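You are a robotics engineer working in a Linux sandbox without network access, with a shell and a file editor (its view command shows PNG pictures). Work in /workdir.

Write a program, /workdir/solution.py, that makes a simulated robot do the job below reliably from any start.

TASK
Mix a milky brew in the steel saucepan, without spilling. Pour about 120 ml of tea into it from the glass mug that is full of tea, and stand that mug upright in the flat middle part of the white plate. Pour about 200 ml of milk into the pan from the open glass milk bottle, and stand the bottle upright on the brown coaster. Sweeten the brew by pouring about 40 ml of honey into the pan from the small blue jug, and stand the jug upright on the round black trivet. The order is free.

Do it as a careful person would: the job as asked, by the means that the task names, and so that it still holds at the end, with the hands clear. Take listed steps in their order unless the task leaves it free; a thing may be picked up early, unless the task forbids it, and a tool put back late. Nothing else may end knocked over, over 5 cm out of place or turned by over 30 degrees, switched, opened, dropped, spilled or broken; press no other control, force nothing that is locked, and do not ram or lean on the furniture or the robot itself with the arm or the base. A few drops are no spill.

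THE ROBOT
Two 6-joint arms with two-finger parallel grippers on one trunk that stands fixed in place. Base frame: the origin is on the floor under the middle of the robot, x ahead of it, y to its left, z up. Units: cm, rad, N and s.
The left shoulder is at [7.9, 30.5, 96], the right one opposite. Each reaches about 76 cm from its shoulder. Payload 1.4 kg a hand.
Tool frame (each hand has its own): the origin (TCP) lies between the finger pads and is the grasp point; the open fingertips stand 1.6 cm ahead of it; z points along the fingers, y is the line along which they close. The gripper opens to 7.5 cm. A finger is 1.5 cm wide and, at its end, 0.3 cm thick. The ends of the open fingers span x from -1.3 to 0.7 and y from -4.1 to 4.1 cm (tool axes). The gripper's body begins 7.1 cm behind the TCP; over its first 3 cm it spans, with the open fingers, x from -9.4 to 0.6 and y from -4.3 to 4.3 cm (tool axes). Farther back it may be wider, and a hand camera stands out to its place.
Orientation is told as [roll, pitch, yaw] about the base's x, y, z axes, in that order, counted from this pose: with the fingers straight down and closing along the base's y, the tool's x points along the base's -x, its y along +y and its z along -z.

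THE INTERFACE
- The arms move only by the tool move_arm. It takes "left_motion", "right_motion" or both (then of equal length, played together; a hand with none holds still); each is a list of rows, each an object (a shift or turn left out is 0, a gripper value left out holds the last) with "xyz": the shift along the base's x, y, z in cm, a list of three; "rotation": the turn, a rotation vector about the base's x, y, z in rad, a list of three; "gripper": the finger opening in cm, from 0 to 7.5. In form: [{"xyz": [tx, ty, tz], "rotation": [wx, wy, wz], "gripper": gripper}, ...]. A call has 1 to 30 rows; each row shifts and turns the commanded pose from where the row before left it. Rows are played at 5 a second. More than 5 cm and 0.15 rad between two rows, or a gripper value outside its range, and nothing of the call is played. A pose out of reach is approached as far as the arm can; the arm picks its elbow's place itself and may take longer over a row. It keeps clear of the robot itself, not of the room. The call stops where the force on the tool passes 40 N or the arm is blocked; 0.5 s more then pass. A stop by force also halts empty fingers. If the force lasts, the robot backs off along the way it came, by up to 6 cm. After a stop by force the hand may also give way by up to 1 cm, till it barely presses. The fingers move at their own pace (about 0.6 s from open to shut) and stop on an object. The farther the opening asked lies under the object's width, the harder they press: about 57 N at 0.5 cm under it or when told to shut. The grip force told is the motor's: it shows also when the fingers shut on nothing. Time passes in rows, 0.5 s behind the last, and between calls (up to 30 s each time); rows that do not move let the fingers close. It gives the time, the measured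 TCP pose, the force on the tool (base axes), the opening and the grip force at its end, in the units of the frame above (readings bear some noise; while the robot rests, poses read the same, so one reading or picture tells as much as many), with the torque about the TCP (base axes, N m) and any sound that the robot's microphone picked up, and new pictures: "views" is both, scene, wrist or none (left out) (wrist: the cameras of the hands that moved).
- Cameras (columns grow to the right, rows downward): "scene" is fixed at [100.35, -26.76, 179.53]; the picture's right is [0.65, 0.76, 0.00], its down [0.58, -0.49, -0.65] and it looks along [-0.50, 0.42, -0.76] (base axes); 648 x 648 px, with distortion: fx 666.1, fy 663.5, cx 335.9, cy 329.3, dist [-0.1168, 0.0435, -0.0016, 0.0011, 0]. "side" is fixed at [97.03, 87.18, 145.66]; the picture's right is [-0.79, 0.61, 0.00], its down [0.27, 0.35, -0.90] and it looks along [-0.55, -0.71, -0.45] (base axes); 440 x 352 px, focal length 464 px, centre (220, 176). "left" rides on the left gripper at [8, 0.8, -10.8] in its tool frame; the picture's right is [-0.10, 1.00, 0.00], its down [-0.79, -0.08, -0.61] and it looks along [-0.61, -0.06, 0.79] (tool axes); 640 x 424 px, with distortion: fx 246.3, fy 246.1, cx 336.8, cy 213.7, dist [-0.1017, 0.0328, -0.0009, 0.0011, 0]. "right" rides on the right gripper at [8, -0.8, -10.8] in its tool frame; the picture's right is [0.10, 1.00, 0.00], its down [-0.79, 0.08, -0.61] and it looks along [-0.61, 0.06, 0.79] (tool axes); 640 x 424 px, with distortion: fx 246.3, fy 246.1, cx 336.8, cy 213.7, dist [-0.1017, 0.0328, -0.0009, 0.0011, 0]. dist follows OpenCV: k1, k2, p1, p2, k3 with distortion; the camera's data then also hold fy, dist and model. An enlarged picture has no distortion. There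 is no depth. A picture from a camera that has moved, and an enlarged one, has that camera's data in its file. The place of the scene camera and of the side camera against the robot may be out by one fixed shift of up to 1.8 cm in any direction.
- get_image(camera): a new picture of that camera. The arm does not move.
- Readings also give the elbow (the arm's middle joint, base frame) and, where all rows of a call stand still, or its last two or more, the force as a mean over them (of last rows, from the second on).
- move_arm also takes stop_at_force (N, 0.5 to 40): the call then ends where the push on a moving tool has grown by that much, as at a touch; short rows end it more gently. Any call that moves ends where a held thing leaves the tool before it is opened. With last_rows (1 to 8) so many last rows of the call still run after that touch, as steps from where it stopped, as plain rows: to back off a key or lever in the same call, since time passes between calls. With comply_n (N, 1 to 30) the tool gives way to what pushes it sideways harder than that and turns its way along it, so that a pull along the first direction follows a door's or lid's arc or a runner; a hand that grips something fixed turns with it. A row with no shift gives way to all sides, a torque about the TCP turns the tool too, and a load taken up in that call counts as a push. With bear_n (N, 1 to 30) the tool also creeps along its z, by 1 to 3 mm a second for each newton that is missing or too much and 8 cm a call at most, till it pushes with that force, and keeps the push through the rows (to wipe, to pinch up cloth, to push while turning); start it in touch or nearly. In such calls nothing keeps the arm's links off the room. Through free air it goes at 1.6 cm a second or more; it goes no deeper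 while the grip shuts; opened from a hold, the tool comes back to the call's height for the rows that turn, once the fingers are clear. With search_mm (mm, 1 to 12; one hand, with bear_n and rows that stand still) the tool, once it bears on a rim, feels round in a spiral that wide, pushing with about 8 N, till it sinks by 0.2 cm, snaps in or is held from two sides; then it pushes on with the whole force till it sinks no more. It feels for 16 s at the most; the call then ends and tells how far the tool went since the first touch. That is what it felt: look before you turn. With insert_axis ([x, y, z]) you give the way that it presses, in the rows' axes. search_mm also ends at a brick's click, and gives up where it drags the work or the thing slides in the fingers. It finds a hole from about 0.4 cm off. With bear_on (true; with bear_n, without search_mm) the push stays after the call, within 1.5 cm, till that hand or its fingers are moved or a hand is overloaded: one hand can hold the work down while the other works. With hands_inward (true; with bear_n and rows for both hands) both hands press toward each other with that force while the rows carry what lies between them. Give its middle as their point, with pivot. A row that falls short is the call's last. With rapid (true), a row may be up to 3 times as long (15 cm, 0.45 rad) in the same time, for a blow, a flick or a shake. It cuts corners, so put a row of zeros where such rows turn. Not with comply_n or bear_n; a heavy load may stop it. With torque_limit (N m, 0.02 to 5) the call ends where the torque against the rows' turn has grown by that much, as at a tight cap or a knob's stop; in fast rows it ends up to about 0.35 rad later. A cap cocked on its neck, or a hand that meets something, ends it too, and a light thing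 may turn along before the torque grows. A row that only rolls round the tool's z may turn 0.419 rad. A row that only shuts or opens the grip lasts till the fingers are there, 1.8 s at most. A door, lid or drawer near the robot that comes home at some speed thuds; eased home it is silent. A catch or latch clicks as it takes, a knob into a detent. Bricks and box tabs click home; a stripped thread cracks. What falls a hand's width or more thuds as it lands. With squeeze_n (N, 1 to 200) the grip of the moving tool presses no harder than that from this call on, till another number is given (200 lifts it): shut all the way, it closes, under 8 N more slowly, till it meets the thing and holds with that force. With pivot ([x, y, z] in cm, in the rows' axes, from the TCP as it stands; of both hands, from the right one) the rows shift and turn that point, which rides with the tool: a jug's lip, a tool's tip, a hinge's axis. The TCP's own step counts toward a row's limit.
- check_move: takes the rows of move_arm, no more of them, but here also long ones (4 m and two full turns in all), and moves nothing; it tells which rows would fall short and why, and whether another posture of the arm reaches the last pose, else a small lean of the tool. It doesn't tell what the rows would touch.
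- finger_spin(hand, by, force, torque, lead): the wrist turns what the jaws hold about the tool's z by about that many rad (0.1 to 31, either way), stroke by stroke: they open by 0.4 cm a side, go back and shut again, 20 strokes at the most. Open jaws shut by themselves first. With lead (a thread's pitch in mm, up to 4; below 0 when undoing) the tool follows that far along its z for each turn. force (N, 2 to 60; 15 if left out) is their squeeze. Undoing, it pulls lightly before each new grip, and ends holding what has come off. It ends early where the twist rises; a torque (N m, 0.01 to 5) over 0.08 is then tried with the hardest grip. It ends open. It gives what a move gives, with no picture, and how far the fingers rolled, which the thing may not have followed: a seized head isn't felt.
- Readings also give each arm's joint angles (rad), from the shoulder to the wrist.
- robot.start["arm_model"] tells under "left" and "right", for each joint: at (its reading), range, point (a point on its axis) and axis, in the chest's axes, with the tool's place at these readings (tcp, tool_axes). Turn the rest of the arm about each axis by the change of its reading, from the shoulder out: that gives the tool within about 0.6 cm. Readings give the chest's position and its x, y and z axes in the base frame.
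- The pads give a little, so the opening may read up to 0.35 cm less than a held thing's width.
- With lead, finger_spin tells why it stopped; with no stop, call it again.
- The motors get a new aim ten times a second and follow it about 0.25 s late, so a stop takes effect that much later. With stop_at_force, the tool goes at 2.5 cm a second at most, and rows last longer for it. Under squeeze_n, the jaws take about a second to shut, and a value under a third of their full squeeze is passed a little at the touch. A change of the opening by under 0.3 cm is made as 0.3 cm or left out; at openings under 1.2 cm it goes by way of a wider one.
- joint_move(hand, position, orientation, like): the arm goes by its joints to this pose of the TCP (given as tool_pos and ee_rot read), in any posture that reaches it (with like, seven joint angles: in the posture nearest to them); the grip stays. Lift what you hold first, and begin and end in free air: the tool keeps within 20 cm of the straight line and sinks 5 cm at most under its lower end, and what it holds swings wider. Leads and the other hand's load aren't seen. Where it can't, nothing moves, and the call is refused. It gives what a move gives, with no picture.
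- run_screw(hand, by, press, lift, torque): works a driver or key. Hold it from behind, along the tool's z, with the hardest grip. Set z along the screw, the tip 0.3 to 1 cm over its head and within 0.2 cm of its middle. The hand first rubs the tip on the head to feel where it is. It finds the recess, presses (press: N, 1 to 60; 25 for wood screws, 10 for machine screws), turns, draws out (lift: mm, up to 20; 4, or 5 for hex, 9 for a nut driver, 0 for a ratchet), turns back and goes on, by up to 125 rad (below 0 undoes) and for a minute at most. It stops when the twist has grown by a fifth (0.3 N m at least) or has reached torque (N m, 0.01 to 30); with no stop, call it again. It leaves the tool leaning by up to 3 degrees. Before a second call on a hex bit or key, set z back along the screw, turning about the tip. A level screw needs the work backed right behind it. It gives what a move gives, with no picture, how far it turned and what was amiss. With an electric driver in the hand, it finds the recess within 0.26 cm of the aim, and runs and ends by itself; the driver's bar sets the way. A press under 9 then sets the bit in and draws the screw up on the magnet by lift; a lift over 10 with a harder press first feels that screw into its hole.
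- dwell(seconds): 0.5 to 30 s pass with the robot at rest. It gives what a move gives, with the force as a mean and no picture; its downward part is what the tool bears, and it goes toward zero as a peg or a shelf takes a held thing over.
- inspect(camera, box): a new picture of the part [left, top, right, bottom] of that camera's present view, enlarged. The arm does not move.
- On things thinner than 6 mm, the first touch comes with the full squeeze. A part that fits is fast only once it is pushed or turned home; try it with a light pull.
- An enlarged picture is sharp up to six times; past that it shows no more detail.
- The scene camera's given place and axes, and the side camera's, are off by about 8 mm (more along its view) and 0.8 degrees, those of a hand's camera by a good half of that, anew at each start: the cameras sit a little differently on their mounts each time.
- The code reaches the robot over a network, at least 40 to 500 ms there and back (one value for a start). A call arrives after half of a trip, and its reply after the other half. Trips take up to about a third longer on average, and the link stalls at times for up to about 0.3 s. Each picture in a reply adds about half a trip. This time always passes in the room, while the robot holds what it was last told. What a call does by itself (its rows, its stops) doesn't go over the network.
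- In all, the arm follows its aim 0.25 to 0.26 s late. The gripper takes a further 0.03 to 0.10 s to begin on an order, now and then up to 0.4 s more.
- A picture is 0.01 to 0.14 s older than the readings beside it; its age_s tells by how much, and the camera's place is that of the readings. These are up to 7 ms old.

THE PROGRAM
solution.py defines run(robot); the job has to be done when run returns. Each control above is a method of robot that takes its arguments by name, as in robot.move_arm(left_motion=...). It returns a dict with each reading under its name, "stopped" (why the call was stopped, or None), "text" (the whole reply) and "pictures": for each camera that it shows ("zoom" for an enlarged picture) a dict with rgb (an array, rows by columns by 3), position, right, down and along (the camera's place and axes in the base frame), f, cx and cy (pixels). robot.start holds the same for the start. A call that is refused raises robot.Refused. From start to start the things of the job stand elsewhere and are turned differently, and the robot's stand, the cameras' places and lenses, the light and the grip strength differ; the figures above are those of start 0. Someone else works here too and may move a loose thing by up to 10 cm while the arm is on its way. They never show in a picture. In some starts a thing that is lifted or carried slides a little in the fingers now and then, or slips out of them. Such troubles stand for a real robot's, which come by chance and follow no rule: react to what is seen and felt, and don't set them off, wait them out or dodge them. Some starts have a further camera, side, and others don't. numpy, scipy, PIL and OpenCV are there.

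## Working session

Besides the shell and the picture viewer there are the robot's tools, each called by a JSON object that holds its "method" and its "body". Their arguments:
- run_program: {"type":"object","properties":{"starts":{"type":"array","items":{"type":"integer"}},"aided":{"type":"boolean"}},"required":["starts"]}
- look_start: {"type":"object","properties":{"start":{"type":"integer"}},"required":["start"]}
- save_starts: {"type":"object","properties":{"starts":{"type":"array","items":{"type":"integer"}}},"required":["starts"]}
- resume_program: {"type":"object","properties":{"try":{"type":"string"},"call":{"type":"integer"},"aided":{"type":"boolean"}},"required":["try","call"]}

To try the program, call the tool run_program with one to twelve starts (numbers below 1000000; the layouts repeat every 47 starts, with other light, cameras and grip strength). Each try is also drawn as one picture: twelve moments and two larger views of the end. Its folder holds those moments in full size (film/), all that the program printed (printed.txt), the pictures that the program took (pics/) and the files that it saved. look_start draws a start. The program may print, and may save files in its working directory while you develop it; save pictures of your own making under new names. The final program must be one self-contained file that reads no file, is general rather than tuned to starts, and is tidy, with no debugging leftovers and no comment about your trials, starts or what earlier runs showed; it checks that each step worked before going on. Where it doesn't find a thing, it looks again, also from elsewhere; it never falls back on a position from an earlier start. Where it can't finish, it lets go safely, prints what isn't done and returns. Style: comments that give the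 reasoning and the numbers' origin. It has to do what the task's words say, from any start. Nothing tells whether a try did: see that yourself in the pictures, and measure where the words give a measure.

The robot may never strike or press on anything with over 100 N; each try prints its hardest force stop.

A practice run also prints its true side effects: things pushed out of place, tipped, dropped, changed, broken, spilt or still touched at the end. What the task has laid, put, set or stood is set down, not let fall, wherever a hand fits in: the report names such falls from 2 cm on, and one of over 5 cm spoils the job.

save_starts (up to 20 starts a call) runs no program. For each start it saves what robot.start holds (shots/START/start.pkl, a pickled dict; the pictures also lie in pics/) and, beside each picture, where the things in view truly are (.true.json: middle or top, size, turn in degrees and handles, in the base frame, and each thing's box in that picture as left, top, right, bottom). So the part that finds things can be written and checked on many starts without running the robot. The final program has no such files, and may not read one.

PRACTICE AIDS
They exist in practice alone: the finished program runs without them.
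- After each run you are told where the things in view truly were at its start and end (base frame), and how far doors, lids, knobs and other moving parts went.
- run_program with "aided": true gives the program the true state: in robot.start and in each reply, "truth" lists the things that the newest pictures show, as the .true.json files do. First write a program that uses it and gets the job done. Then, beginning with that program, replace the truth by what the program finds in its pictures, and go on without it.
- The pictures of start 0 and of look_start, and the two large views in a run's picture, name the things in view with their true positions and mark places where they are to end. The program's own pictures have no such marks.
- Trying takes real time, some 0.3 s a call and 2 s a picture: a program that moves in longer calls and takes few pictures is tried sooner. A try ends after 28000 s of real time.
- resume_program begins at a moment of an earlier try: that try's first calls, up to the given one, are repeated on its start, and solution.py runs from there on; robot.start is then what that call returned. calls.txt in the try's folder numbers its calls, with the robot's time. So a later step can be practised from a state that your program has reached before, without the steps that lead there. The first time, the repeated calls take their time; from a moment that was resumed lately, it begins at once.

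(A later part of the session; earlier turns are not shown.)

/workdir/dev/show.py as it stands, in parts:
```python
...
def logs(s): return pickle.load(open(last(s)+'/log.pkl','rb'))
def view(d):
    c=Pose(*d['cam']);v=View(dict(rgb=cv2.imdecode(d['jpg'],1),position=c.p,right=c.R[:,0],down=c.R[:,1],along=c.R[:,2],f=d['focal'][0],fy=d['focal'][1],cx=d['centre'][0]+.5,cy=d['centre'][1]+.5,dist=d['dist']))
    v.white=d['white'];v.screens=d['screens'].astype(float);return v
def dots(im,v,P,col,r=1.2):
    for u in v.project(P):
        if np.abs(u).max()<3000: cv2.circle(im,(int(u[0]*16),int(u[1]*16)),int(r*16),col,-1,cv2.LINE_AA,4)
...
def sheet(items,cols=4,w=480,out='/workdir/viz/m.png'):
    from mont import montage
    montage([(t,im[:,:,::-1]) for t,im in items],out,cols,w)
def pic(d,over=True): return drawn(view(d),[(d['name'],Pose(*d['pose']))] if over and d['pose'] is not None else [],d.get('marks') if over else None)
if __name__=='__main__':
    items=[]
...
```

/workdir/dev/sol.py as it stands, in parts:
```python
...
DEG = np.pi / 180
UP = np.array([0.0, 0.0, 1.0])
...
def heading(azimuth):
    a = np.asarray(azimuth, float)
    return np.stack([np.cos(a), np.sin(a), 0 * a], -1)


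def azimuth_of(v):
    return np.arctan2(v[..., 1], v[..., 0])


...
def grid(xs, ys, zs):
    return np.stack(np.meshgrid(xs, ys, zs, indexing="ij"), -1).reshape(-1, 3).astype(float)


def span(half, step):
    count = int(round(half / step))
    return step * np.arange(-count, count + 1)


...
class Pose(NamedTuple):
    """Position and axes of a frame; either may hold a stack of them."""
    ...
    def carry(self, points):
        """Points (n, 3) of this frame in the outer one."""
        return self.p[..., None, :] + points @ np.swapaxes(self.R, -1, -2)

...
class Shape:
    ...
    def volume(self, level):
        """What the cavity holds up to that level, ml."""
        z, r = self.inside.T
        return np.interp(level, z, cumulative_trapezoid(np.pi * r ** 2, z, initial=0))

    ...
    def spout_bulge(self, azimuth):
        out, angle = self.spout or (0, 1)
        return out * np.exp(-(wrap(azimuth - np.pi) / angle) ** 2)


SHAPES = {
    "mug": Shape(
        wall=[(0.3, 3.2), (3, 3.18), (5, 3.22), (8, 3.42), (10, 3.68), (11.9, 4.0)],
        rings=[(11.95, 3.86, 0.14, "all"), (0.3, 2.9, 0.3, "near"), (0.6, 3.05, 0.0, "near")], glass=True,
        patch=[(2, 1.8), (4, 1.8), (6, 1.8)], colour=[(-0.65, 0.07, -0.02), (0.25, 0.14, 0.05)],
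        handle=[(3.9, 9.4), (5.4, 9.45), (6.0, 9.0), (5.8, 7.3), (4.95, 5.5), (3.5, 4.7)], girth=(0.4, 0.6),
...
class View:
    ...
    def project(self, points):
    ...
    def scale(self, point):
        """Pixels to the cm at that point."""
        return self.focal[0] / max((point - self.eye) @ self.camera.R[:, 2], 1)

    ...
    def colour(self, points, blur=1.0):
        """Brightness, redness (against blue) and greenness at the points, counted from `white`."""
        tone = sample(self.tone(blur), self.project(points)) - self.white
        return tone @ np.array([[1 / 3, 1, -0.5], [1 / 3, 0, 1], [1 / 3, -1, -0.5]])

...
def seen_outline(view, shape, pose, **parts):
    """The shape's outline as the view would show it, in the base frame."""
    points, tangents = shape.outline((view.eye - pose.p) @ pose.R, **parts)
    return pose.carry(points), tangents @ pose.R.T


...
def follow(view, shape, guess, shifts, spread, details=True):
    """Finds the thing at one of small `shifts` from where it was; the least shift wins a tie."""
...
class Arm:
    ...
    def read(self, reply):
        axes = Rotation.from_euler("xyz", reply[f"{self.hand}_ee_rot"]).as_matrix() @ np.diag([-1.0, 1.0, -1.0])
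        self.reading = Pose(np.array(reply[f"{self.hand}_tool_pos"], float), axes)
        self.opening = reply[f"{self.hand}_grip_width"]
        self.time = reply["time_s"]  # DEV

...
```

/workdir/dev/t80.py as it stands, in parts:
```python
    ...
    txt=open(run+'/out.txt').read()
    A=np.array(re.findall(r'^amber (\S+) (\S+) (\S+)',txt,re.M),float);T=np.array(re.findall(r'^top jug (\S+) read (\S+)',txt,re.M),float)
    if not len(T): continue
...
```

{"method": "run_program", "body": {"starts": [28,36,42,43,44,8,14,21,0,3], "aided": true}}

```text
start 28: the program ran to its end; ended at 197 s after 160 calls; force stops 0; side effects: none; picture: runs/035_start28/film.png
truly, at the start (base frame, cm): glass mug middle [46.1, -29.1, 96.1], turned -135.0 degrees; steel saucepan middle [52.0, -19.0, 96.2], turned -90.0 degrees; white plate top [44.0, -46.0, 90.8], turned -90.0 degrees; glass milk bottle middle [41.0, 22.5, 99.4], turned -61.0 degrees; coaster top [43.1, 8.9, 90.6], turned -117.0 degrees; milk jug middle [35.2, -17.3, 95.0], turned -2.0 degrees; trivet top [65.0, -33.0, 91.8], turned -90.0 degrees; white plate middle [44.0, -46.0, 91.0], turned -90.0 degrees; coaster middle [43.1, 8.9, 90.3], turned -117.0 degrees; cooktop plus key middle [62.8, 32.6, 95.8], slid to -0.0 (shut 0.0, open 0.2); cooktop minus key middle [62.8, 37.7, 95.8], slid to -0.0 (shut 0.0, open 0.2); teaspoon middle [40.0, -75.0, 90.7], turned 0.0 degrees; tea strainer middle [61.5, -60.0, 92.4], turned 82.0 degrees; cooktop power key middle [62.8, 51.1, 95.8], slid to -0.0 (shut 0.0, open 0.2); pan cupboard drawer middle [54.2, 52.5, 77.9], slid to 0.0 (shut 0.0, open 47.5)
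truly, at the end (base frame, cm): glass mug middle [46.1, -29.1, 96.1], turned -135.0 degrees; steel saucepan middle [52.0, -19.0, 96.2], turned -90.0 degrees; white plate top [44.0, -46.0, 90.8], turned -90.0 degrees; glass milk bottle middle [41.0, 22.5, 99.4], turned -61.0 degrees; coaster top [43.1, 8.9, 90.6], turned -117.0 degrees; milk jug middle [34.8, -17.0, 95.0], turned 11.0 degrees; trivet top [65.0, -33.0, 91.8], turned -90.0 degrees; white plate middle [44.0, -46.0, 91.0], turned -90.0 degrees; teaspoon middle [40.0, -75.0, 90.7], turned 0.0 degrees
truly, parts that move: cooktop plus key slides from 0 (shut) to 2 (open) mm: -0 at the start, -0 to -0 on the way, -0 at the end; cooktop minus key slides from 0 (shut) to 2 (open) mm: -0 at the start, -0 to -0 on the way, -0 at the end; cooktop power key slides from 0 (shut) to 2 (open) mm: -0 at the start, -0 to -0 on the way, -0 at the end; pan cupboard drawer slides from 0 (shut) to 475 (open) mm: 0 at the start, 0 to 0 on the way, 0 at the end; top drawer unit drawer slides from 0 (shut) to 475 (open) mm: 0 at the start, 0 to 0 on the way, 0 at the end; second drawer unit drawer slides from 0 (shut) to 475 (open) mm: 0 at the start, 0 to 0 on the way, 0 at the end
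X 8 top 72; t 196 calls 160

start 36: the program ran to its end; ended at 187 s after 159 calls; force stops 0; side effects: none; picture: runs/035_start36/film.png
truly, at the start (base frame, cm): glass mug middle [51.1, -4.1, 96.1], turned -135.0 degrees; steel saucepan middle [57.0, 6.0, 96.2], turned -90.0 degrees; white plate top [46.9, -29.5, 90.8], turned 91.0 degrees; glass milk bottle middle [57.6, 36.7, 99.4], turned -135.0 degrees; coaster top [39.4, 28.0, 90.6], turned -97.0 degrees; milk jug middle [40.2, 7.8, 95.0], turned 0.0 degrees; trivet top [70.0, -8.0, 91.8], turned -90.0 degrees; coaster middle [39.4, 28.0, 90.3], turned -97.0 degrees; white plate middle [46.9, -29.5, 91.0], turned 91.0 degrees; teaspoon middle [45.0, -50.0, 90.7], turned 0.0 degrees; top drawer unit drawer middle [59.1, 15.0, 77.9], slid to 0.0 (shut 0.0, open 47.5); tea cupboard drawer middle [59.2, -47.5, 77.9], slid to 0.0 (shut 0.0, open 47.5); tea strainer middle [66.5, -35.0, 92.4], turned 82.0 degrees; second drawer unit drawer middle [59.1, 15.0, 63.5], slid to 0.0 (shut 0.0, open 47.5)
truly, at the end (base frame, cm): glass mug middle [51.1, -4.1, 96.1], turned -135.0 degrees; steel saucepan middle [57.0, 6.0, 96.2], turned -90.0 degrees; white plate top [46.9, -29.5, 90.8], turned 91.0 degrees; glass milk bottle middle [57.6, 36.7, 99.4], turned -135.0 degrees; coaster top [39.4, 28.0, 90.6], turned -97.0 degrees; milk jug middle [38.9, 6.5, 95.0], turned -60.0 degrees; trivet top [70.0, -8.0, 91.8], turned -90.0 degrees; coaster middle [39.4, 28.0, 90.3], turned -97.0 degrees; teaspoon middle [45.0, -50.0, 90.7], turned 0.0 degrees; white plate middle [46.9, -29.5, 91.0], turned 91.0 degrees
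truly, parts that move: top drawer unit drawer slides from 0 (shut) to 475 (open) mm: 0 at the start, 0 to 0 on the way, 0 at the end; tea cupboard drawer slides from 0 (shut) to 475 (open) mm: 0 at the start, 0 to 0 on the way, 0 at the end; second drawer unit drawer slides from 0 (shut) to 475 (open) mm: 0 at the start, 0 to 0 on the way, 0 at the end
X 9 top 71; t 187 calls 159

start 42: the program ran to its end; ended at 184 s after 155 calls; force stops 0; side effects: none; picture: runs/035_start42/film.png
truly, at the start (base frame, cm): glass mug middle [51.1, -14.1, 96.1], turned -135.0 degrees; steel saucepan middle [57.0, -4.0, 96.2], turned -90.0 degrees; white plate top [49.0, -31.0, 90.8], turned -90.0 degrees; glass milk bottle middle [55.4, 37.4, 99.4], turned -30.0 degrees; coaster top [41.4, 29.8, 90.6], turned 84.0 degrees; milk jug middle [41.5, 4.5, 95.0], turned -84.0 degrees; trivet top [70.0, -18.0, 91.8], turned -90.0 degrees; coaster middle [41.4, 29.8, 90.3], turned 84.0 degrees; white plate middle [49.0, -31.0, 91.0], turned -90.0 degrees; teaspoon middle [45.0, -60.0, 90.7], turned 0.0 degrees; tea strainer middle [66.5, -45.0, 92.4], turned 82.0 degrees; top drawer unit drawer middle [59.1, 5.0, 77.9], slid to 0.0 (shut 0.0, open 47.5); tea cupboard drawer middle [59.2, -57.5, 77.9], slid to 0.0 (shut 0.0, open 47.5); trivet middle [70.0, -18.0, 90.9], turned -90.0 degrees; cooktop plus key middle [67.8, 47.6, 95.8], slid to -0.0 (shut 0.0, open 0.2); cooktop minus key middle [67.8, 52.7, 95.8], slid to -0.0 (shut 0.0, open 0.2)
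truly, at the end (base frame, cm): glass mug middle [51.1, -14.1, 96.1], turned -135.0 degrees; steel saucepan middle [57.0, -4.0, 96.2], turned -90.0 degrees; white plate top [49.0, -31.0, 90.8], turned -90.0 degrees; glass milk bottle middle [55.4, 37.4, 99.4], turned -30.0 degrees; coaster top [41.4, 29.8, 90.6], turned 84.0 degrees; milk jug middle [41.4, 4.3, 95.0], turned -81.0 degrees; trivet top [70.0, -18.0, 91.8], turned -90.0 degrees; coaster middle [41.4, 29.8, 90.3], turned 84.0 degrees; teaspoon middle [45.0, -60.0, 90.7], turned 0.0 degrees; white plate middle [49.0, -31.0, 91.0], turned -90.0 degrees
truly, parts that move: top drawer unit drawer slides from 0 (shut) to 475 (open) mm: 0 at the start, 0 to 0 on the way, 0 at the end; tea cupboard drawer slides from 0 (shut) to 475 (open) mm: 0 at the start, 0 to 0 on the way, 0 at the end; cooktop plus key slides from 0 (shut) to 2 (open) mm: -0 at the start, -0 to -0 on the way, -0 at the end; cooktop minus key slides from 0 (shut) to 2 (open) mm: -0 at the start, -0 to -0 on the way, -0 at the end; second drawer unit drawer slides from 0 (shut) to 475 (open) mm: 0 at the start, 0 to 0 on the way, 0 at the end
X 7 top 68; t 183 calls 155

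start 43: the program ran to its end; ended at 229 s after 159 calls; force stops 0; side effects: none; picture: runs/035_start43/film.png
truly, at the start (base frame, cm): glass mug middle [51.1, 10.9, 96.1], turned -135.0 degrees; steel saucepan middle [57.0, 21.0, 96.2], turned -90.0 degrees; white plate top [44.5, -15.4, 90.8], turned -72.0 degrees; glass milk bottle middle [54.4, 50.2, 99.4], turned 9.0 degrees; coaster top [40.2, 53.9, 90.6], turned -66.0 degrees; milk jug middle [39.5, 27.3, 95.0], turned 78.0 degrees; trivet top [70.0, 7.0, 91.8], turned -90.0 degrees; teaspoon middle [45.0, -35.0, 90.7], turned 0.0 degrees; coaster middle [40.2, 53.9, 90.3], turned -66.0 degrees; white plate middle [44.5, -15.4, 91.0], turned -72.0 degrees; tea cupboard drawer middle [59.2, -32.5, 77.9], slid to 0.0 (shut 0.0, open 47.5); top drawer unit drawer middle [59.1, 30.0, 77.9], slid to 0.0 (shut 0.0, open 47.5); tea strainer middle [66.5, -20.0, 92.4], turned 82.0 degrees; second drawer unit drawer middle [59.1, 30.0, 63.5], slid to 0.0 (shut 0.0, open 47.5); ginger slice middle [69.8, -44.2, 91.7], turned -90.0 degrees; ginger slice middle [68.2, -48.7, 91.7], turned -43.0 degrees
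truly, at the end (base frame, cm): glass mug middle [51.1, 10.9, 96.1], turned -135.0 degrees; steel saucepan middle [57.0, 21.0, 96.2], turned -90.0 degrees; white plate top [44.5, -15.4, 90.8], turned -72.0 degrees; glass milk bottle middle [54.4, 50.2, 99.4], turned 9.0 degrees; coaster top [40.2, 53.9, 90.6], turned -66.0 degrees; milk jug middle [40.4, 27.0, 95.0], turned 40.0 degrees; trivet top [70.0, 7.0, 91.8], turned -90.0 degrees; coaster middle [40.2, 53.9, 90.3], turned -66.0 degrees; teaspoon middle [45.0, -35.0, 90.7], turned 0.0 degrees
truly, parts that move: tea cupboard drawer slides from 0 (shut) to 475 (open) mm: 0 at the start, 0 to 0 on the way, 0 at the end; top drawer unit drawer slides from 0 (shut) to 475 (open) mm: 0 at the start, 0 to 0 on the way, 0 at the end; second drawer unit drawer slides from 0 (shut) to 475 (open) mm: 0 at the start, 0 to 0 on the way, 0 at the end
X 8 top 71; t 228 calls 159

start 44: the program ran to its end; ended at 189 s after 156 calls; force stops 0; side effects: none; picture: runs/035_start44/film.png
truly, at the start (base frame, cm): glass mug middle [56.1, 5.9, 96.1], turned -135.0 degrees; steel saucepan middle [62.0, 16.0, 96.2], turned -90.0 degrees; white plate top [52.1, -16.4, 90.8], turned -9.0 degrees; glass milk bottle middle [59.5, 49.5, 99.4], turned -53.0 degrees; coaster top [46.9, 48.4, 90.6], turned -76.0 degrees; milk jug middle [44.1, 24.2, 95.0], turned -71.0 degrees; trivet top [75.0, 2.0, 91.8], turned -90.0 degrees; teaspoon middle [50.0, -40.0, 90.7], turned 0.0 degrees; white plate middle [52.1, -16.4, 91.0], turned -9.0 degrees; coaster middle [46.9, 48.4, 90.3], turned -76.0 degrees; top drawer unit drawer middle [64.1, 25.0, 77.9], slid to 0.0 (shut 0.0, open 47.5); tea cupboard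 drawer middle [64.2, -37.5, 77.9], slid to 0.0 (shut 0.0, open 47.5); tea strainer middle [71.5, -25.0, 92.4], turned 82.0 degrees; second drawer unit drawer middle [64.1, 25.0, 63.5], slid to 0.0 (shut 0.0, open 47.5)
truly, at the end (base frame, cm): glass mug middle [56.1, 5.9, 96.1], turned -135.0 degrees; steel saucepan middle [62.0, 16.0, 96.2], turned -90.0 degrees; white plate top [52.1, -16.4, 90.8], turned -9.0 degrees; glass milk bottle middle [59.5, 49.5, 99.4], turned -53.0 degrees; coaster top [46.9, 48.4, 90.6], turned -76.0 degrees; milk jug middle [45.2, 25.4, 95.0], turned -10.0 degrees; trivet top [75.0, 2.0, 91.8], turned -90.0 degrees; coaster middle [46.9, 48.4, 90.3], turned -76.0 degrees; teaspoon middle [50.0, -40.0, 90.7], turned 0.0 degrees
truly, parts that move: top drawer unit drawer slides from 0 (shut) to 475 (open) mm: 0 at the start, 0 to 0 on the way, 0 at the end; tea cupboard drawer slides from 0 (shut) to 475 (open) mm: 0 at the start, 0 to 0 on the way, 0 at the end; second drawer unit drawer slides from 0 (shut) to 475 (open) mm: 0 at the start, 0 to 0 on the way, 0 at the end
X 9 top 72; t 188 calls 156

start 8: the program ran to its end; ended at 229 s after 154 calls; force stops 0; side effects: none; picture: runs/035_start8/film.png
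truly, at the start (base frame, cm): glass mug middle [51.1, -24.1, 96.1], turned -135.0 degrees; steel saucepan middle [57.0, -14.0, 96.2], turned -90.0 degrees; white plate top [49.0, -41.0, 90.8], turned -90.0 degrees; glass milk bottle middle [40.3, 14.3, 99.4], turned 174.0 degrees; coaster top [46.1, 27.3, 90.6], turned -68.0 degrees; milk jug middle [38.9, -9.5, 95.0], turned 70.0 degrees; trivet top [70.0, -28.0, 91.8], turned -90.0 degrees; coaster middle [46.1, 27.3, 90.3], turned -68.0 degrees; white plate middle [49.0, -41.0, 91.0], turned -90.0 degrees; cooktop plus key middle [67.8, 37.6, 95.8], slid to -0.0 (shut 0.0, open 0.2); trivet middle [70.0, -28.0, 90.9], turned -90.0 degrees; top drawer unit drawer middle [59.1, -5.0, 77.9], slid to 0.0 (shut 0.0, open 47.5); cooktop minus key middle [67.8, 42.7, 95.8], slid to -0.0 (shut 0.0, open 0.2); pan cupboard drawer middle [59.2, 57.5, 77.9], slid to 0.0 (shut 0.0, open 47.5); tea strainer middle [66.5, -55.0, 92.4], turned 82.0 degrees; teaspoon middle [45.0, -70.0, 90.7], turned 0.0 degrees
truly, at the end (base frame, cm): glass mug middle [51.1, -24.1, 96.1], turned -135.0 degrees; steel saucepan middle [57.0, -14.0, 96.2], turned -90.0 degrees; white plate top [49.0, -41.0, 90.8], turned -90.0 degrees; glass milk bottle middle [40.3, 14.3, 99.4], turned 174.0 degrees; coaster top [46.1, 27.3, 90.6], turned -68.0 degrees; milk jug middle [39.6, -9.9, 95.0], turned 42.0 degrees; trivet top [70.0, -28.0, 91.8], turned -90.0 degrees; white plate middle [49.0, -41.0, 91.0], turned -90.0 degrees; coaster middle [46.1, 27.3, 90.3], turned -68.0 degrees; teaspoon middle [45.0, -70.0, 90.7], turned 0.0 degrees
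truly, parts that move: cooktop plus key slides from 0 (shut) to 2 (open) mm: -0 at the start, -0 to -0 on the way, -0 at the end; top drawer unit drawer slides from 0 (shut) to 475 (open) mm: 0 at the start, 0 to 0 on the way, 0 at the end; cooktop minus key slides from 0 (shut) to 2 (open) mm: -0 at the start, -0 to -0 on the way, -0 at the end; pan cupboard drawer slides from 0 (shut) to 475 (open) mm: 0 at the start, 0 to 0 on the way, 0 at the end; second drawer unit drawer slides from 0 (shut) to 475 (open) mm: 0 at the start, 0 to 0 on the way, 0 at the end
X 7 top 69; t 228 calls 154

start 14: the program ran to its end; ended at 191 s after 164 calls; force stops 0; side effects: none; picture: runs/035_start14/film.png
truly, at the start (base frame, cm): glass mug middle [56.1, 0.9, 96.1], turned -135.0 degrees; steel saucepan middle [62.0, 11.0, 96.2], turned -90.0 degrees; white plate top [54.2, -22.8, 90.8], turned -91.0 degrees; glass milk bottle middle [59.8, 48.2, 99.4], turned -50.0 degrees; coaster top [44.4, 43.6, 90.6], turned -81.0 degrees; milk jug middle [43.7, 19.4, 95.0], turned -76.0 degrees; trivet top [75.0, -3.0, 91.8], turned -90.0 degrees; coaster middle [44.4, 43.6, 90.3], turned -81.0 degrees; white plate middle [54.2, -22.8, 91.0], turned -91.0 degrees; teaspoon middle [50.0, -45.0, 90.7], turned 0.0 degrees; top drawer unit drawer middle [64.1, 20.0, 77.9], slid to 0.0 (shut 0.0, open 47.5); tea cupboard drawer middle [64.2, -42.5, 77.9], slid to 0.0 (shut 0.0, open 47.5); tea strainer middle [71.5, -30.0, 92.4], turned 82.0 degrees; second drawer unit drawer middle [64.1, 20.0, 63.5], slid to 0.0 (shut 0.0, open 47.5)
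truly, at the end (base frame, cm): glass mug middle [56.1, 0.9, 96.1], turned -135.0 degrees; steel saucepan middle [62.0, 11.0, 96.2], turned -90.0 degrees; white plate top [54.2, -22.8, 90.8], turned -91.0 degrees; glass milk bottle middle [59.8, 48.2, 99.4], turned -50.0 degrees; coaster top [44.4, 43.6, 90.6], turned -81.0 degrees; milk jug middle [44.9, 21.4, 95.0], turned 10.0 degrees; trivet top [75.0, -3.0, 91.8], turned -90.0 degrees; coaster middle [44.4, 43.6, 90.3], turned -81.0 degrees; teaspoon middle [50.0, -45.0, 90.7], turned 0.0 degrees
truly, parts that move: top drawer unit drawer slides from 0 (shut) to 475 (open) mm: 0 at the start, 0 to 0 on the way, 0 at the end; tea cupboard drawer slides from 0 (shut) to 475 (open) mm: 0 at the start, 0 to 0 on the way, 0 at the end; second drawer unit drawer slides from 0 (shut) to 475 (open) mm: 0 at the start, 0 to 0 on the way, 0 at the end
X 8 top 73; t 190 calls 164

start 21: the program ran to its end; ended at 208 s after 154 calls; force stops 0; side effects: none; picture: runs/035_start21/film.png
truly, at the start (base frame, cm): glass mug middle [51.1, 5.9, 96.1], turned -135.0 degrees; steel saucepan middle [57.0, 16.0, 96.2], turned -90.0 degrees; white plate top [48.6, -15.1, 90.8], turned -88.0 degrees; glass milk bottle middle [67.5, 42.3, 99.4], turned -23.0 degrees; coaster top [45.1, 56.3, 90.6], turned -141.0 degrees; milk jug middle [38.9, 23.4, 95.0], turned -83.0 degrees; trivet top [70.0, 2.0, 91.8], turned -90.0 degrees; teaspoon middle [45.0, -40.0, 90.7], turned 0.0 degrees; white plate middle [48.6, -15.1, 91.0], turned -88.0 degrees; coaster middle [45.1, 56.3, 90.3], turned -141.0 degrees; tea cupboard drawer middle [59.2, -37.5, 77.9], slid to 0.0 (shut 0.0, open 47.5); top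 drawer unit drawer middle [59.1, 25.0, 77.9], slid to 0.0 (shut 0.0, open 47.5); tea strainer middle [66.5, -25.0, 92.4], turned 82.0 degrees; second drawer unit drawer middle [59.1, 25.0, 63.5], slid to 0.0 (shut 0.0, open 47.5); ginger slice middle [68.2, -53.7, 91.7], turned -43.0 degrees
truly, at the end (base frame, cm): glass mug middle [51.1, 5.9, 96.1], turned -135.0 degrees; steel saucepan middle [57.0, 16.0, 96.2], turned -90.0 degrees; white plate top [48.6, -15.1, 90.8], turned -88.0 degrees; glass milk bottle middle [67.5, 42.3, 99.4], turned -23.0 degrees; coaster top [45.1, 56.3, 90.6], turned -141.0 degrees; milk jug middle [40.6, 24.4, 95.0], turned -13.0 degrees; trivet top [70.0, 2.0, 91.8], turned -90.0 degrees; coaster middle [45.1, 56.3, 90.3], turned -141.0 degrees; teaspoon middle [45.0, -40.0, 90.7], turned 0.0 degrees
truly, parts that move: tea cupboard drawer slides from 0 (shut) to 475 (open) mm: 0 at the start, 0 to 0 on the way, 0 at the end; top drawer unit drawer slides from 0 (shut) to 475 (open) mm: 0 at the start, 0 to 0 on the way, 0 at the end; second drawer unit drawer slides from 0 (shut) to 475 (open) mm: 0 at the start, 0 to 0 on the way, 0 at the end
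X 6 top 69; t 207 calls 154

start 0: the program ran to its end; ended at 238 s after 167 calls; force stops 0; side effects: spilled 20 ml or g; something was spilt; picture: runs/035_start0/film.png
truly, at the start (base frame, cm): glass mug middle [51.1, 5.9, 96.1], turned -135.0 degrees; steel saucepan middle [57.0, 16.0, 96.2], turned -90.0 degrees; white plate top [44.9, -16.2, 90.8], turned -97.0 degrees; glass milk bottle middle [61.6, 47.4, 99.4], turned 92.0 degrees; coaster top [46.0, 52.7, 90.6], turned -179.0 degrees; milk jug middle [40.3, 22.8, 95.0], turned 63.0 degrees; trivet top [70.0, 2.0, 91.8], turned -90.0 degrees; teaspoon middle [45.0, -40.0, 90.7], turned 0.0 degrees; white plate middle [44.9, -16.2, 91.0], turned -97.0 degrees; coaster middle [46.0, 52.7, 90.3], turned -179.0 degrees; tea cupboard drawer middle [59.2, -37.5, 77.9], slid to 0.0 (shut 0.0, open 47.5); top drawer unit drawer middle [59.1, 25.0, 77.9], slid to 0.0 (shut 0.0, open 47.5); tea strainer middle [66.5, -25.0, 92.4], turned 82.0 degrees; second drawer unit drawer middle [59.1, 25.0, 63.5], slid to 0.0 (shut 0.0, open 47.5); ginger slice middle [69.8, -49.2, 91.7], turned -90.0 degrees; ginger slice middle [68.2, -53.7, 91.7], turned -43.0 degrees
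truly, at the end (base frame, cm): glass mug middle [51.1, 5.9, 96.1], turned -135.0 degrees; steel saucepan middle [57.0, 16.0, 96.2], turned -90.0 degrees; white plate top [44.9, -16.2, 90.8], turned -97.0 degrees; glass milk bottle middle [61.6, 47.4, 99.4], turned 92.0 degrees; coaster top [46.0, 52.7, 90.6], turned -179.0 degrees; milk jug middle [41.3, 21.6, 95.0], turned 9.0 degrees; trivet top [70.0, 2.0, 91.8], turned -90.0 degrees; coaster middle [46.0, 52.7, 90.3], turned -179.0 degrees; teaspoon middle [45.0, -40.0, 90.7], turned 0.0 degrees
truly, parts that move: tea cupboard drawer slides from 0 (shut) to 475 (open) mm: 0 at the start, 0 to 0 on the way, 0 at the end; top drawer unit drawer slides from 0 (shut) to 475 (open) mm: 0 at the start, 0 to 0 on the way, 0 at the end; second drawer unit drawer slides from 0 (shut) to 475 (open) mm: 0 at the start, 0 to 0 on the way, 0 at the end; cooktop plus key slides from 0 (shut) to 2 (open) mm: -0 at the start, -0 to -0 on the way, -0 at the end; cooktop minus key slides from 0 (shut) to 2 (open) mm: -0 at the start, -0 to -0 on the way, -0 at the end
X 22 top 80; t 236 calls 167

start 3: the program ran to its end; ended at 191 s after 160 calls; force stops 0; side effects: spilled 21 ml or g; something was spilt; picture: runs/035_start3/film.png
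truly, at the start (base frame, cm): glass mug middle [46.1, 5.9, 96.1], turned -135.0 degrees; steel saucepan middle [52.0, 16.0, 96.2], turned -90.0 degrees; white plate top [39.9, -21.6, 90.8], turned -16.0 degrees; glass milk bottle middle [62.6, 45.0, 99.4], turned -9.0 degrees; coaster top [38.6, 57.4, 90.6], turned -25.0 degrees; milk jug middle [34.5, 26.7, 95.0], turned 73.0 degrees; trivet top [65.0, 2.0, 91.8], turned -90.0 degrees; teaspoon middle [40.0, -40.0, 90.7], turned 0.0 degrees; coaster middle [38.6, 57.4, 90.3], turned -25.0 degrees; white plate middle [39.9, -21.6, 91.0], turned -16.0 degrees; top drawer unit drawer middle [54.1, 25.0, 77.9], slid to 0.0 (shut 0.0, open 47.5); tea cupboard drawer middle [54.2, -37.5, 77.9], slid to 0.0 (shut 0.0, open 47.5)
truly, at the end (base frame, cm): glass mug middle [46.1, 5.9, 96.1], turned -135.0 degrees; steel saucepan middle [52.0, 16.0, 96.2], turned -90.0 degrees; white plate top [39.9, -21.6, 90.8], turned -16.0 degrees; glass milk bottle middle [62.6, 45.0, 99.4], turned -9.0 degrees; coaster top [38.6, 57.4, 90.6], turned -25.0 degrees; milk jug middle [35.5, 25.0, 95.0], turned 1.0 degrees; trivet top [65.0, 2.0, 91.8], turned -90.0 degrees; coaster middle [38.6, 57.4, 90.3], turned -25.0 degrees; teaspoon middle [40.0, -40.0, 90.7], turned 0.0 degrees; white plate middle [39.9, -21.6, 91.0], turned -16.0 degrees
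truly, parts that move: top drawer unit drawer slides from 0 (shut) to 475 (open) mm: 0 at the start, 0 to 0 on the way, 0 at the end; tea cupboard drawer slides from 0 (shut) to 475 (open) mm: 0 at the start, 0 to 0 on the way, 0 at the end; second drawer unit drawer slides from 0 (shut) to 475 (open) mm: 0 at the start, 0 to 0 on the way, 0 at the end
X 20 top 80; t 190 calls 160
```

```bash
cd /workdir/dev; export OMP_NUM_THREADS=1; cat > t81.py <<'EOF'
from show import *
items=[]
for r in sys.argv[1].split(','):
    L,V=logs('035_start'+r);X=[d for d in V if d['tag']=='spout']
    X=X[-12:]
    for d in X:
        v=view(d);p=Pose(*d['pose']);t=np.arccos(p.R[2,2])/DEG;c=v.project(p.carry(np.array([[-3.0,0,9.9]])))[0];rr=int(2.6*v.scale(p.carry(np.array([[-3.0,0,9.9]]))[0]))
        im=cv2.getRectSubPix(v.rgb,(2*rr,2*rr),tuple(map(float,c)))[::-1,::-1,::-1]
        tr=[x for x in L[d['call']-1][2].get('truth') or [] if 'jug' in x['name']]
        items.append((f"{r} {t:.1f} T{tr[0]['tilt'] if tr else ''} {d['area']:.2f}",(255*(im/255.)**.6).astype(np.uint8)))
sheet(items,12,158)
EOF
python3 t81.py 28,36,42,43,44,8,14,21
```

```text
(no output)
```

View /workdir/viz/m.png

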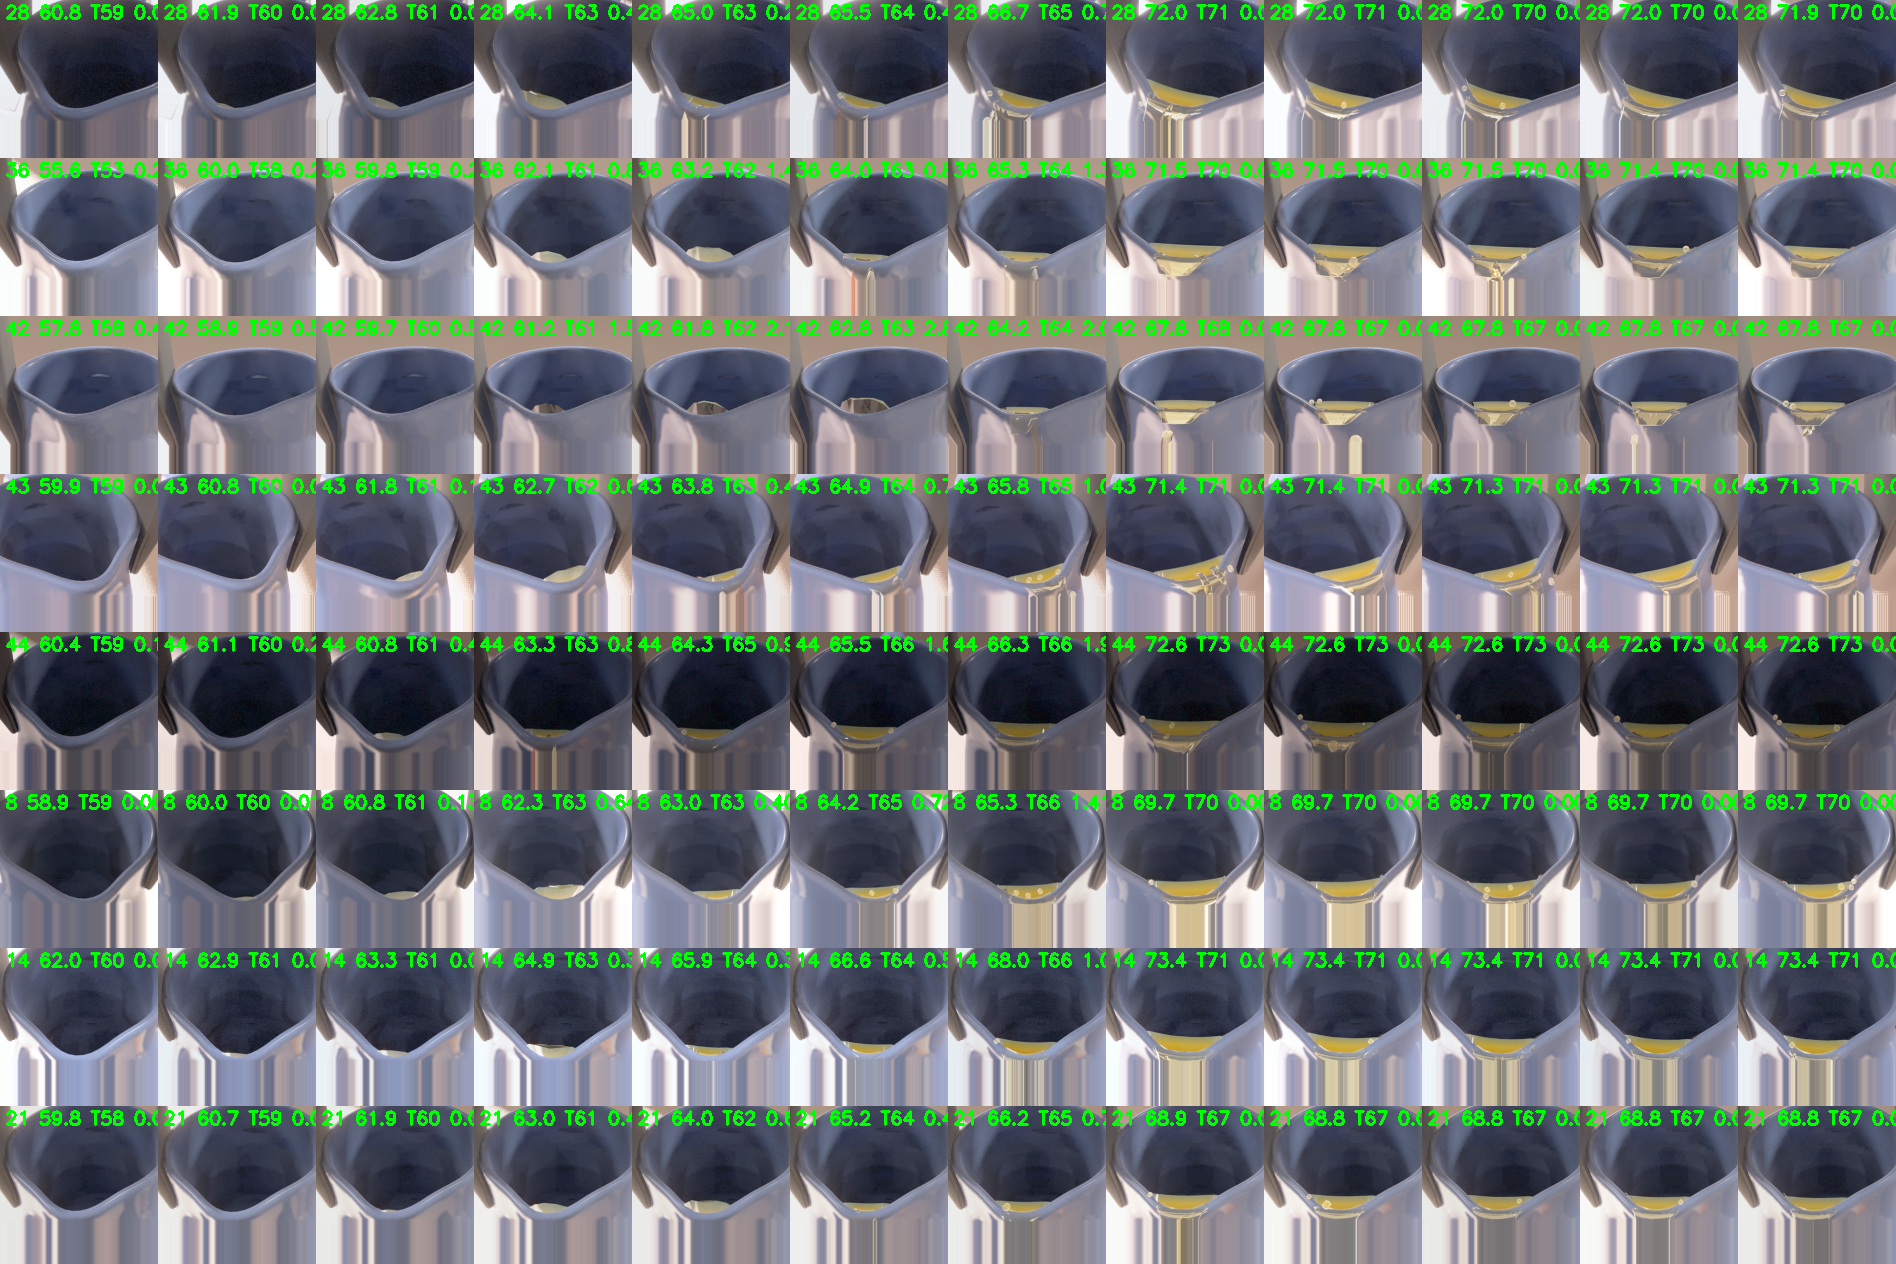

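```bash
cd /workdir/dev; export OMP_NUM_THREADS=1; cat > t82.py <<'EOF'
from show import *
import re
J=SHAPES['jug']
def level(v,p):
    p,_=follow(v,J,p,grid(*[span(.8,.1)]*3),[.3]*3+[.03,.03,.05])
    e=(v.eye-p.p)@p.R;zs=np.arange(1.0,6,.02);az=azimuth_of(e)+np.pi+span(50*DEG,3*DEG)
    r=np.interp(zs,*J.inside.T);P=heading(az)*r[:,None,None]+zs[:,None,None]*UP
    Q=P+(e-P)*((10-P[...,2:])/(e[2]-P[...,2:]));ok=np.hypot(Q[...,0],Q[...,1])<2.65+J.spout_bulge(azimuth_of(Q))
    W=p.carry(P);st=(v.colour(W-.1*UP,1.5)-v.colour(W+.1*UP,1.5))[...,1]
    sc=(st*ok).sum(1)/(ok.sum(1)+4);b=sc.argmax()
    return p,zs[b],float(J.volume(zs[b])),sc[b],W[b][ok[b]]
if __name__=='__main__':
  items=[]
  for r in '28,36,42,43,44,8,14,21,0,3'.split(','):
    L,V=logs('035_start'+r);X=[d for d in V if d['tag']=='peek'];X=[d for d in V if d['tag']=='home' and d['name']=='jug'][:1]+X;out=[]
    for d in X:
        v=view(d);p,z,vol,sc,W=level(v,Pose(*d['pose']));e=(v.eye-p.p)@p.R
        im=(255*(v.rgb[:,:,::-1]/255.)**.55).astype(np.uint8).copy()
        if len(W): dots(im,v,W[::3],(0,0,255),1.5)
        pts,_=seen_outline(v,J,p);dots(im,v,pts[::2],(0,255,0),1.)
        c=v.project(p.carry(np.array([[0,0,9.7]])))[0];rr=int(4.2*v.scale(p.p+[0,0,9]))
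        items.append((f"{r} {vol:.0f} {sc:.2f}",cv2.getRectSubPix(im,(2*rr,2*rr),tuple(map(float,c)))));out.append(f'{vol:.0f}({sc:.2f};{np.hypot(*e[:2]):.0f},{e[2]-10:.0f})')
    txt=open(f'/workdir/runs/035_start{r}/out.txt').read()
    A=np.array(re.findall(r'^amber (\S+) (\S+) (\S+)',txt,re.M),float);T=np.array(re.findall(r'^top jug (\S+) read (\S+)',txt,re.M),float)[0]
    e=max(A[:2,2])+.3;i=np.argmax(A[:,2]>e);on=np.interp(e,A[i-1:i+1,2],A[i-1:i+1,1]);onc=np.interp(e,A[i-1:i+1,2],A[i-1:i+1,0])
    print(r,*out,'onset %.1f top %.1f diff %.1f cmd diff %.1f'%(on,T[1],T[1]-on,T[0]-onc))
  sheet(items,8,235)
EOF
python3 t82.py
```

```text
28 116(0.33;12,12) 118(0.07;12,7) 159(0.02;12,7) 108(0.42;12,11) onset 63.7 top 71.9 diff 8.2 cmd diff 8.3
36 11(0.00;17,9) 114(0.39;11,7) 11(0.00;12,5) 97(0.40;13,10) onset 61.2 top 71.4 diff 10.2 cmd diff 9.4
42 11(0.00;17,8) 172(0.01;11,6) 11(0.00;13,4) 172(0.01;14,9) onset 60.0 top 67.8 diff 7.8 cmd diff 7.8
43 11(0.00;18,8) 155(0.00;12,7) 161(0.01;12,7) 97(0.44;12,11) onset 62.0 top 71.3 diff 9.3 cmd diff 8.7
44 11(0.00;17,8) 112(0.30;11,7) 136(0.03;11,6) 86(0.30;11,10) onset 62.0 top 72.6 diff 10.6 cmd diff 9.5
8 117(0.32;12,12) 114(0.44;11,7) 91(0.13;11,7) 94(0.45;11,12) onset 61.3 top 69.7 diff 8.4 cmd diff 7.7
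14 168(0.01;17,10) 113(0.37;10,8) 93(0.42;11,8) 108(0.44;11,11) onset 64.6 top 73.4 diff 8.8 cmd diff 8.2
21 172(0.01;18,9) 114(0.13;12,7) 150(0.02;12,7) 114(0.38;12,12) onset 62.8 top 68.8 diff 6.0 cmd diff 6.2
0 149(0.01;16,10) 112(0.37;10,9) 98(0.46;10,8) 107(0.35;10,13) onset 68.4 top 79.4 diff 11.0 cmd diff 10.7
3 150(0.02;17,10) 114(0.40;11,9) 96(0.25;11,9) 103(0.07;11,14) onset 67.5 top 80.8 diff 13.3 cmd diff 13.0
```

View /workdir/viz/m.png

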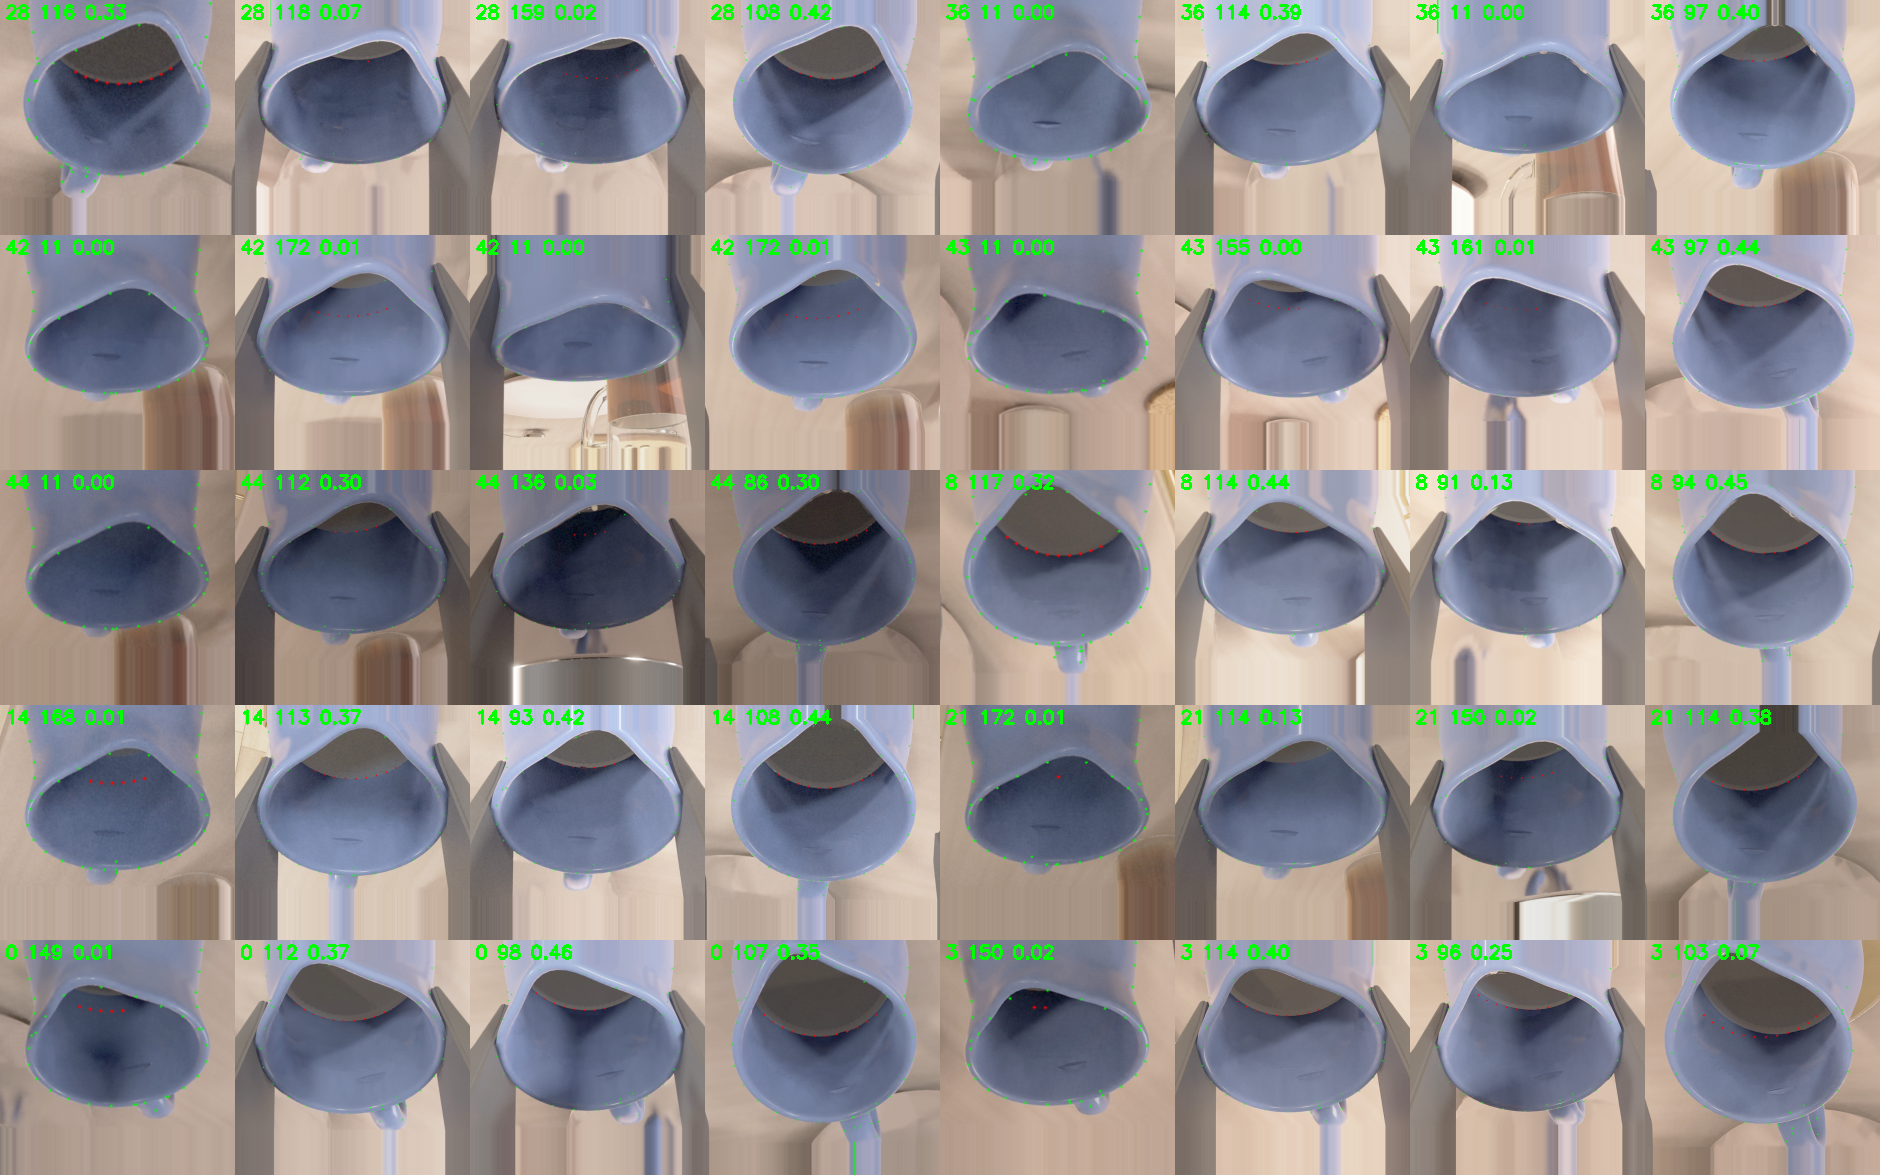

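```bash
cd /workdir/dev; export OMP_NUM_THREADS=1; python3 t76.py "035"; python3 - <<'EOF'
from show import *
for r in '28,36,42,43,44,8,14,21,0,3'.split(','):
    L,V=logs('035_start'+r)
    for d in V:
        if d['tag'].startswith('verify') and d['name']=='jug':
            v=view(d);p=Pose(*d['pose']);e=v.eye-p.p
            print(r,d['tag'],d['call'],'elev %.0f'%(np.arctan2(e[2],np.hypot(*e[:2]))/DEG),round(d['sure'],2),end=' | ')
    print()
EOF
```

```text
/035_start21 [106, 109] [101] poured 6
s/035_start3 [108] [85] poured 23
/035_start36 [107, 107] [85] poured 22
/035_start43 [109] [84] poured 25
28 verify scene 9 elev 47 0.92 | 28 verify scene 159 elev 47 0.92 | 
36 verify scene 9 elev 60 0.82 | 36 verify scene 10 elev 37 0.38 | 36 verify scene 11 elev 60 0.81 | 36 verify scene 12 elev 43 0.35 | 36 verify scene 158 elev 61 0.87 | 
42 verify scene 9 elev 38 0.96 | 42 verify scene 154 elev 38 0.96 | 
43 verify scene 9 elev 53 0.94 | 43 verify scene 158 elev 53 0.96 | 
44 verify scene 9 elev 37 0.97 | 44 verify scene 155 elev 37 0.94 | 
8 verify scene 9 elev 46 0.97 | 8 verify scene 153 elev 46 0.98 | 
14 verify scene 9 elev 48 0.94 | 14 verify scene 163 elev 48 0.96 | 
21 verify scene 9 elev 51 0.89 | 21 verify scene 10 elev 51 0.87 | 21 verify scene 11 elev 50 0.38 | 21 verify scene 12 elev 50 0.36 | 21 verify scene 153 elev 51 0.88 | 
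0 verify scene 9 elev 48 0.96 | 0 verify scene 166 elev 48 0.89 | 
3 verify scene 9 elev 53 0.93 | 3 verify scene 159 elev 53 0.93 | 
```

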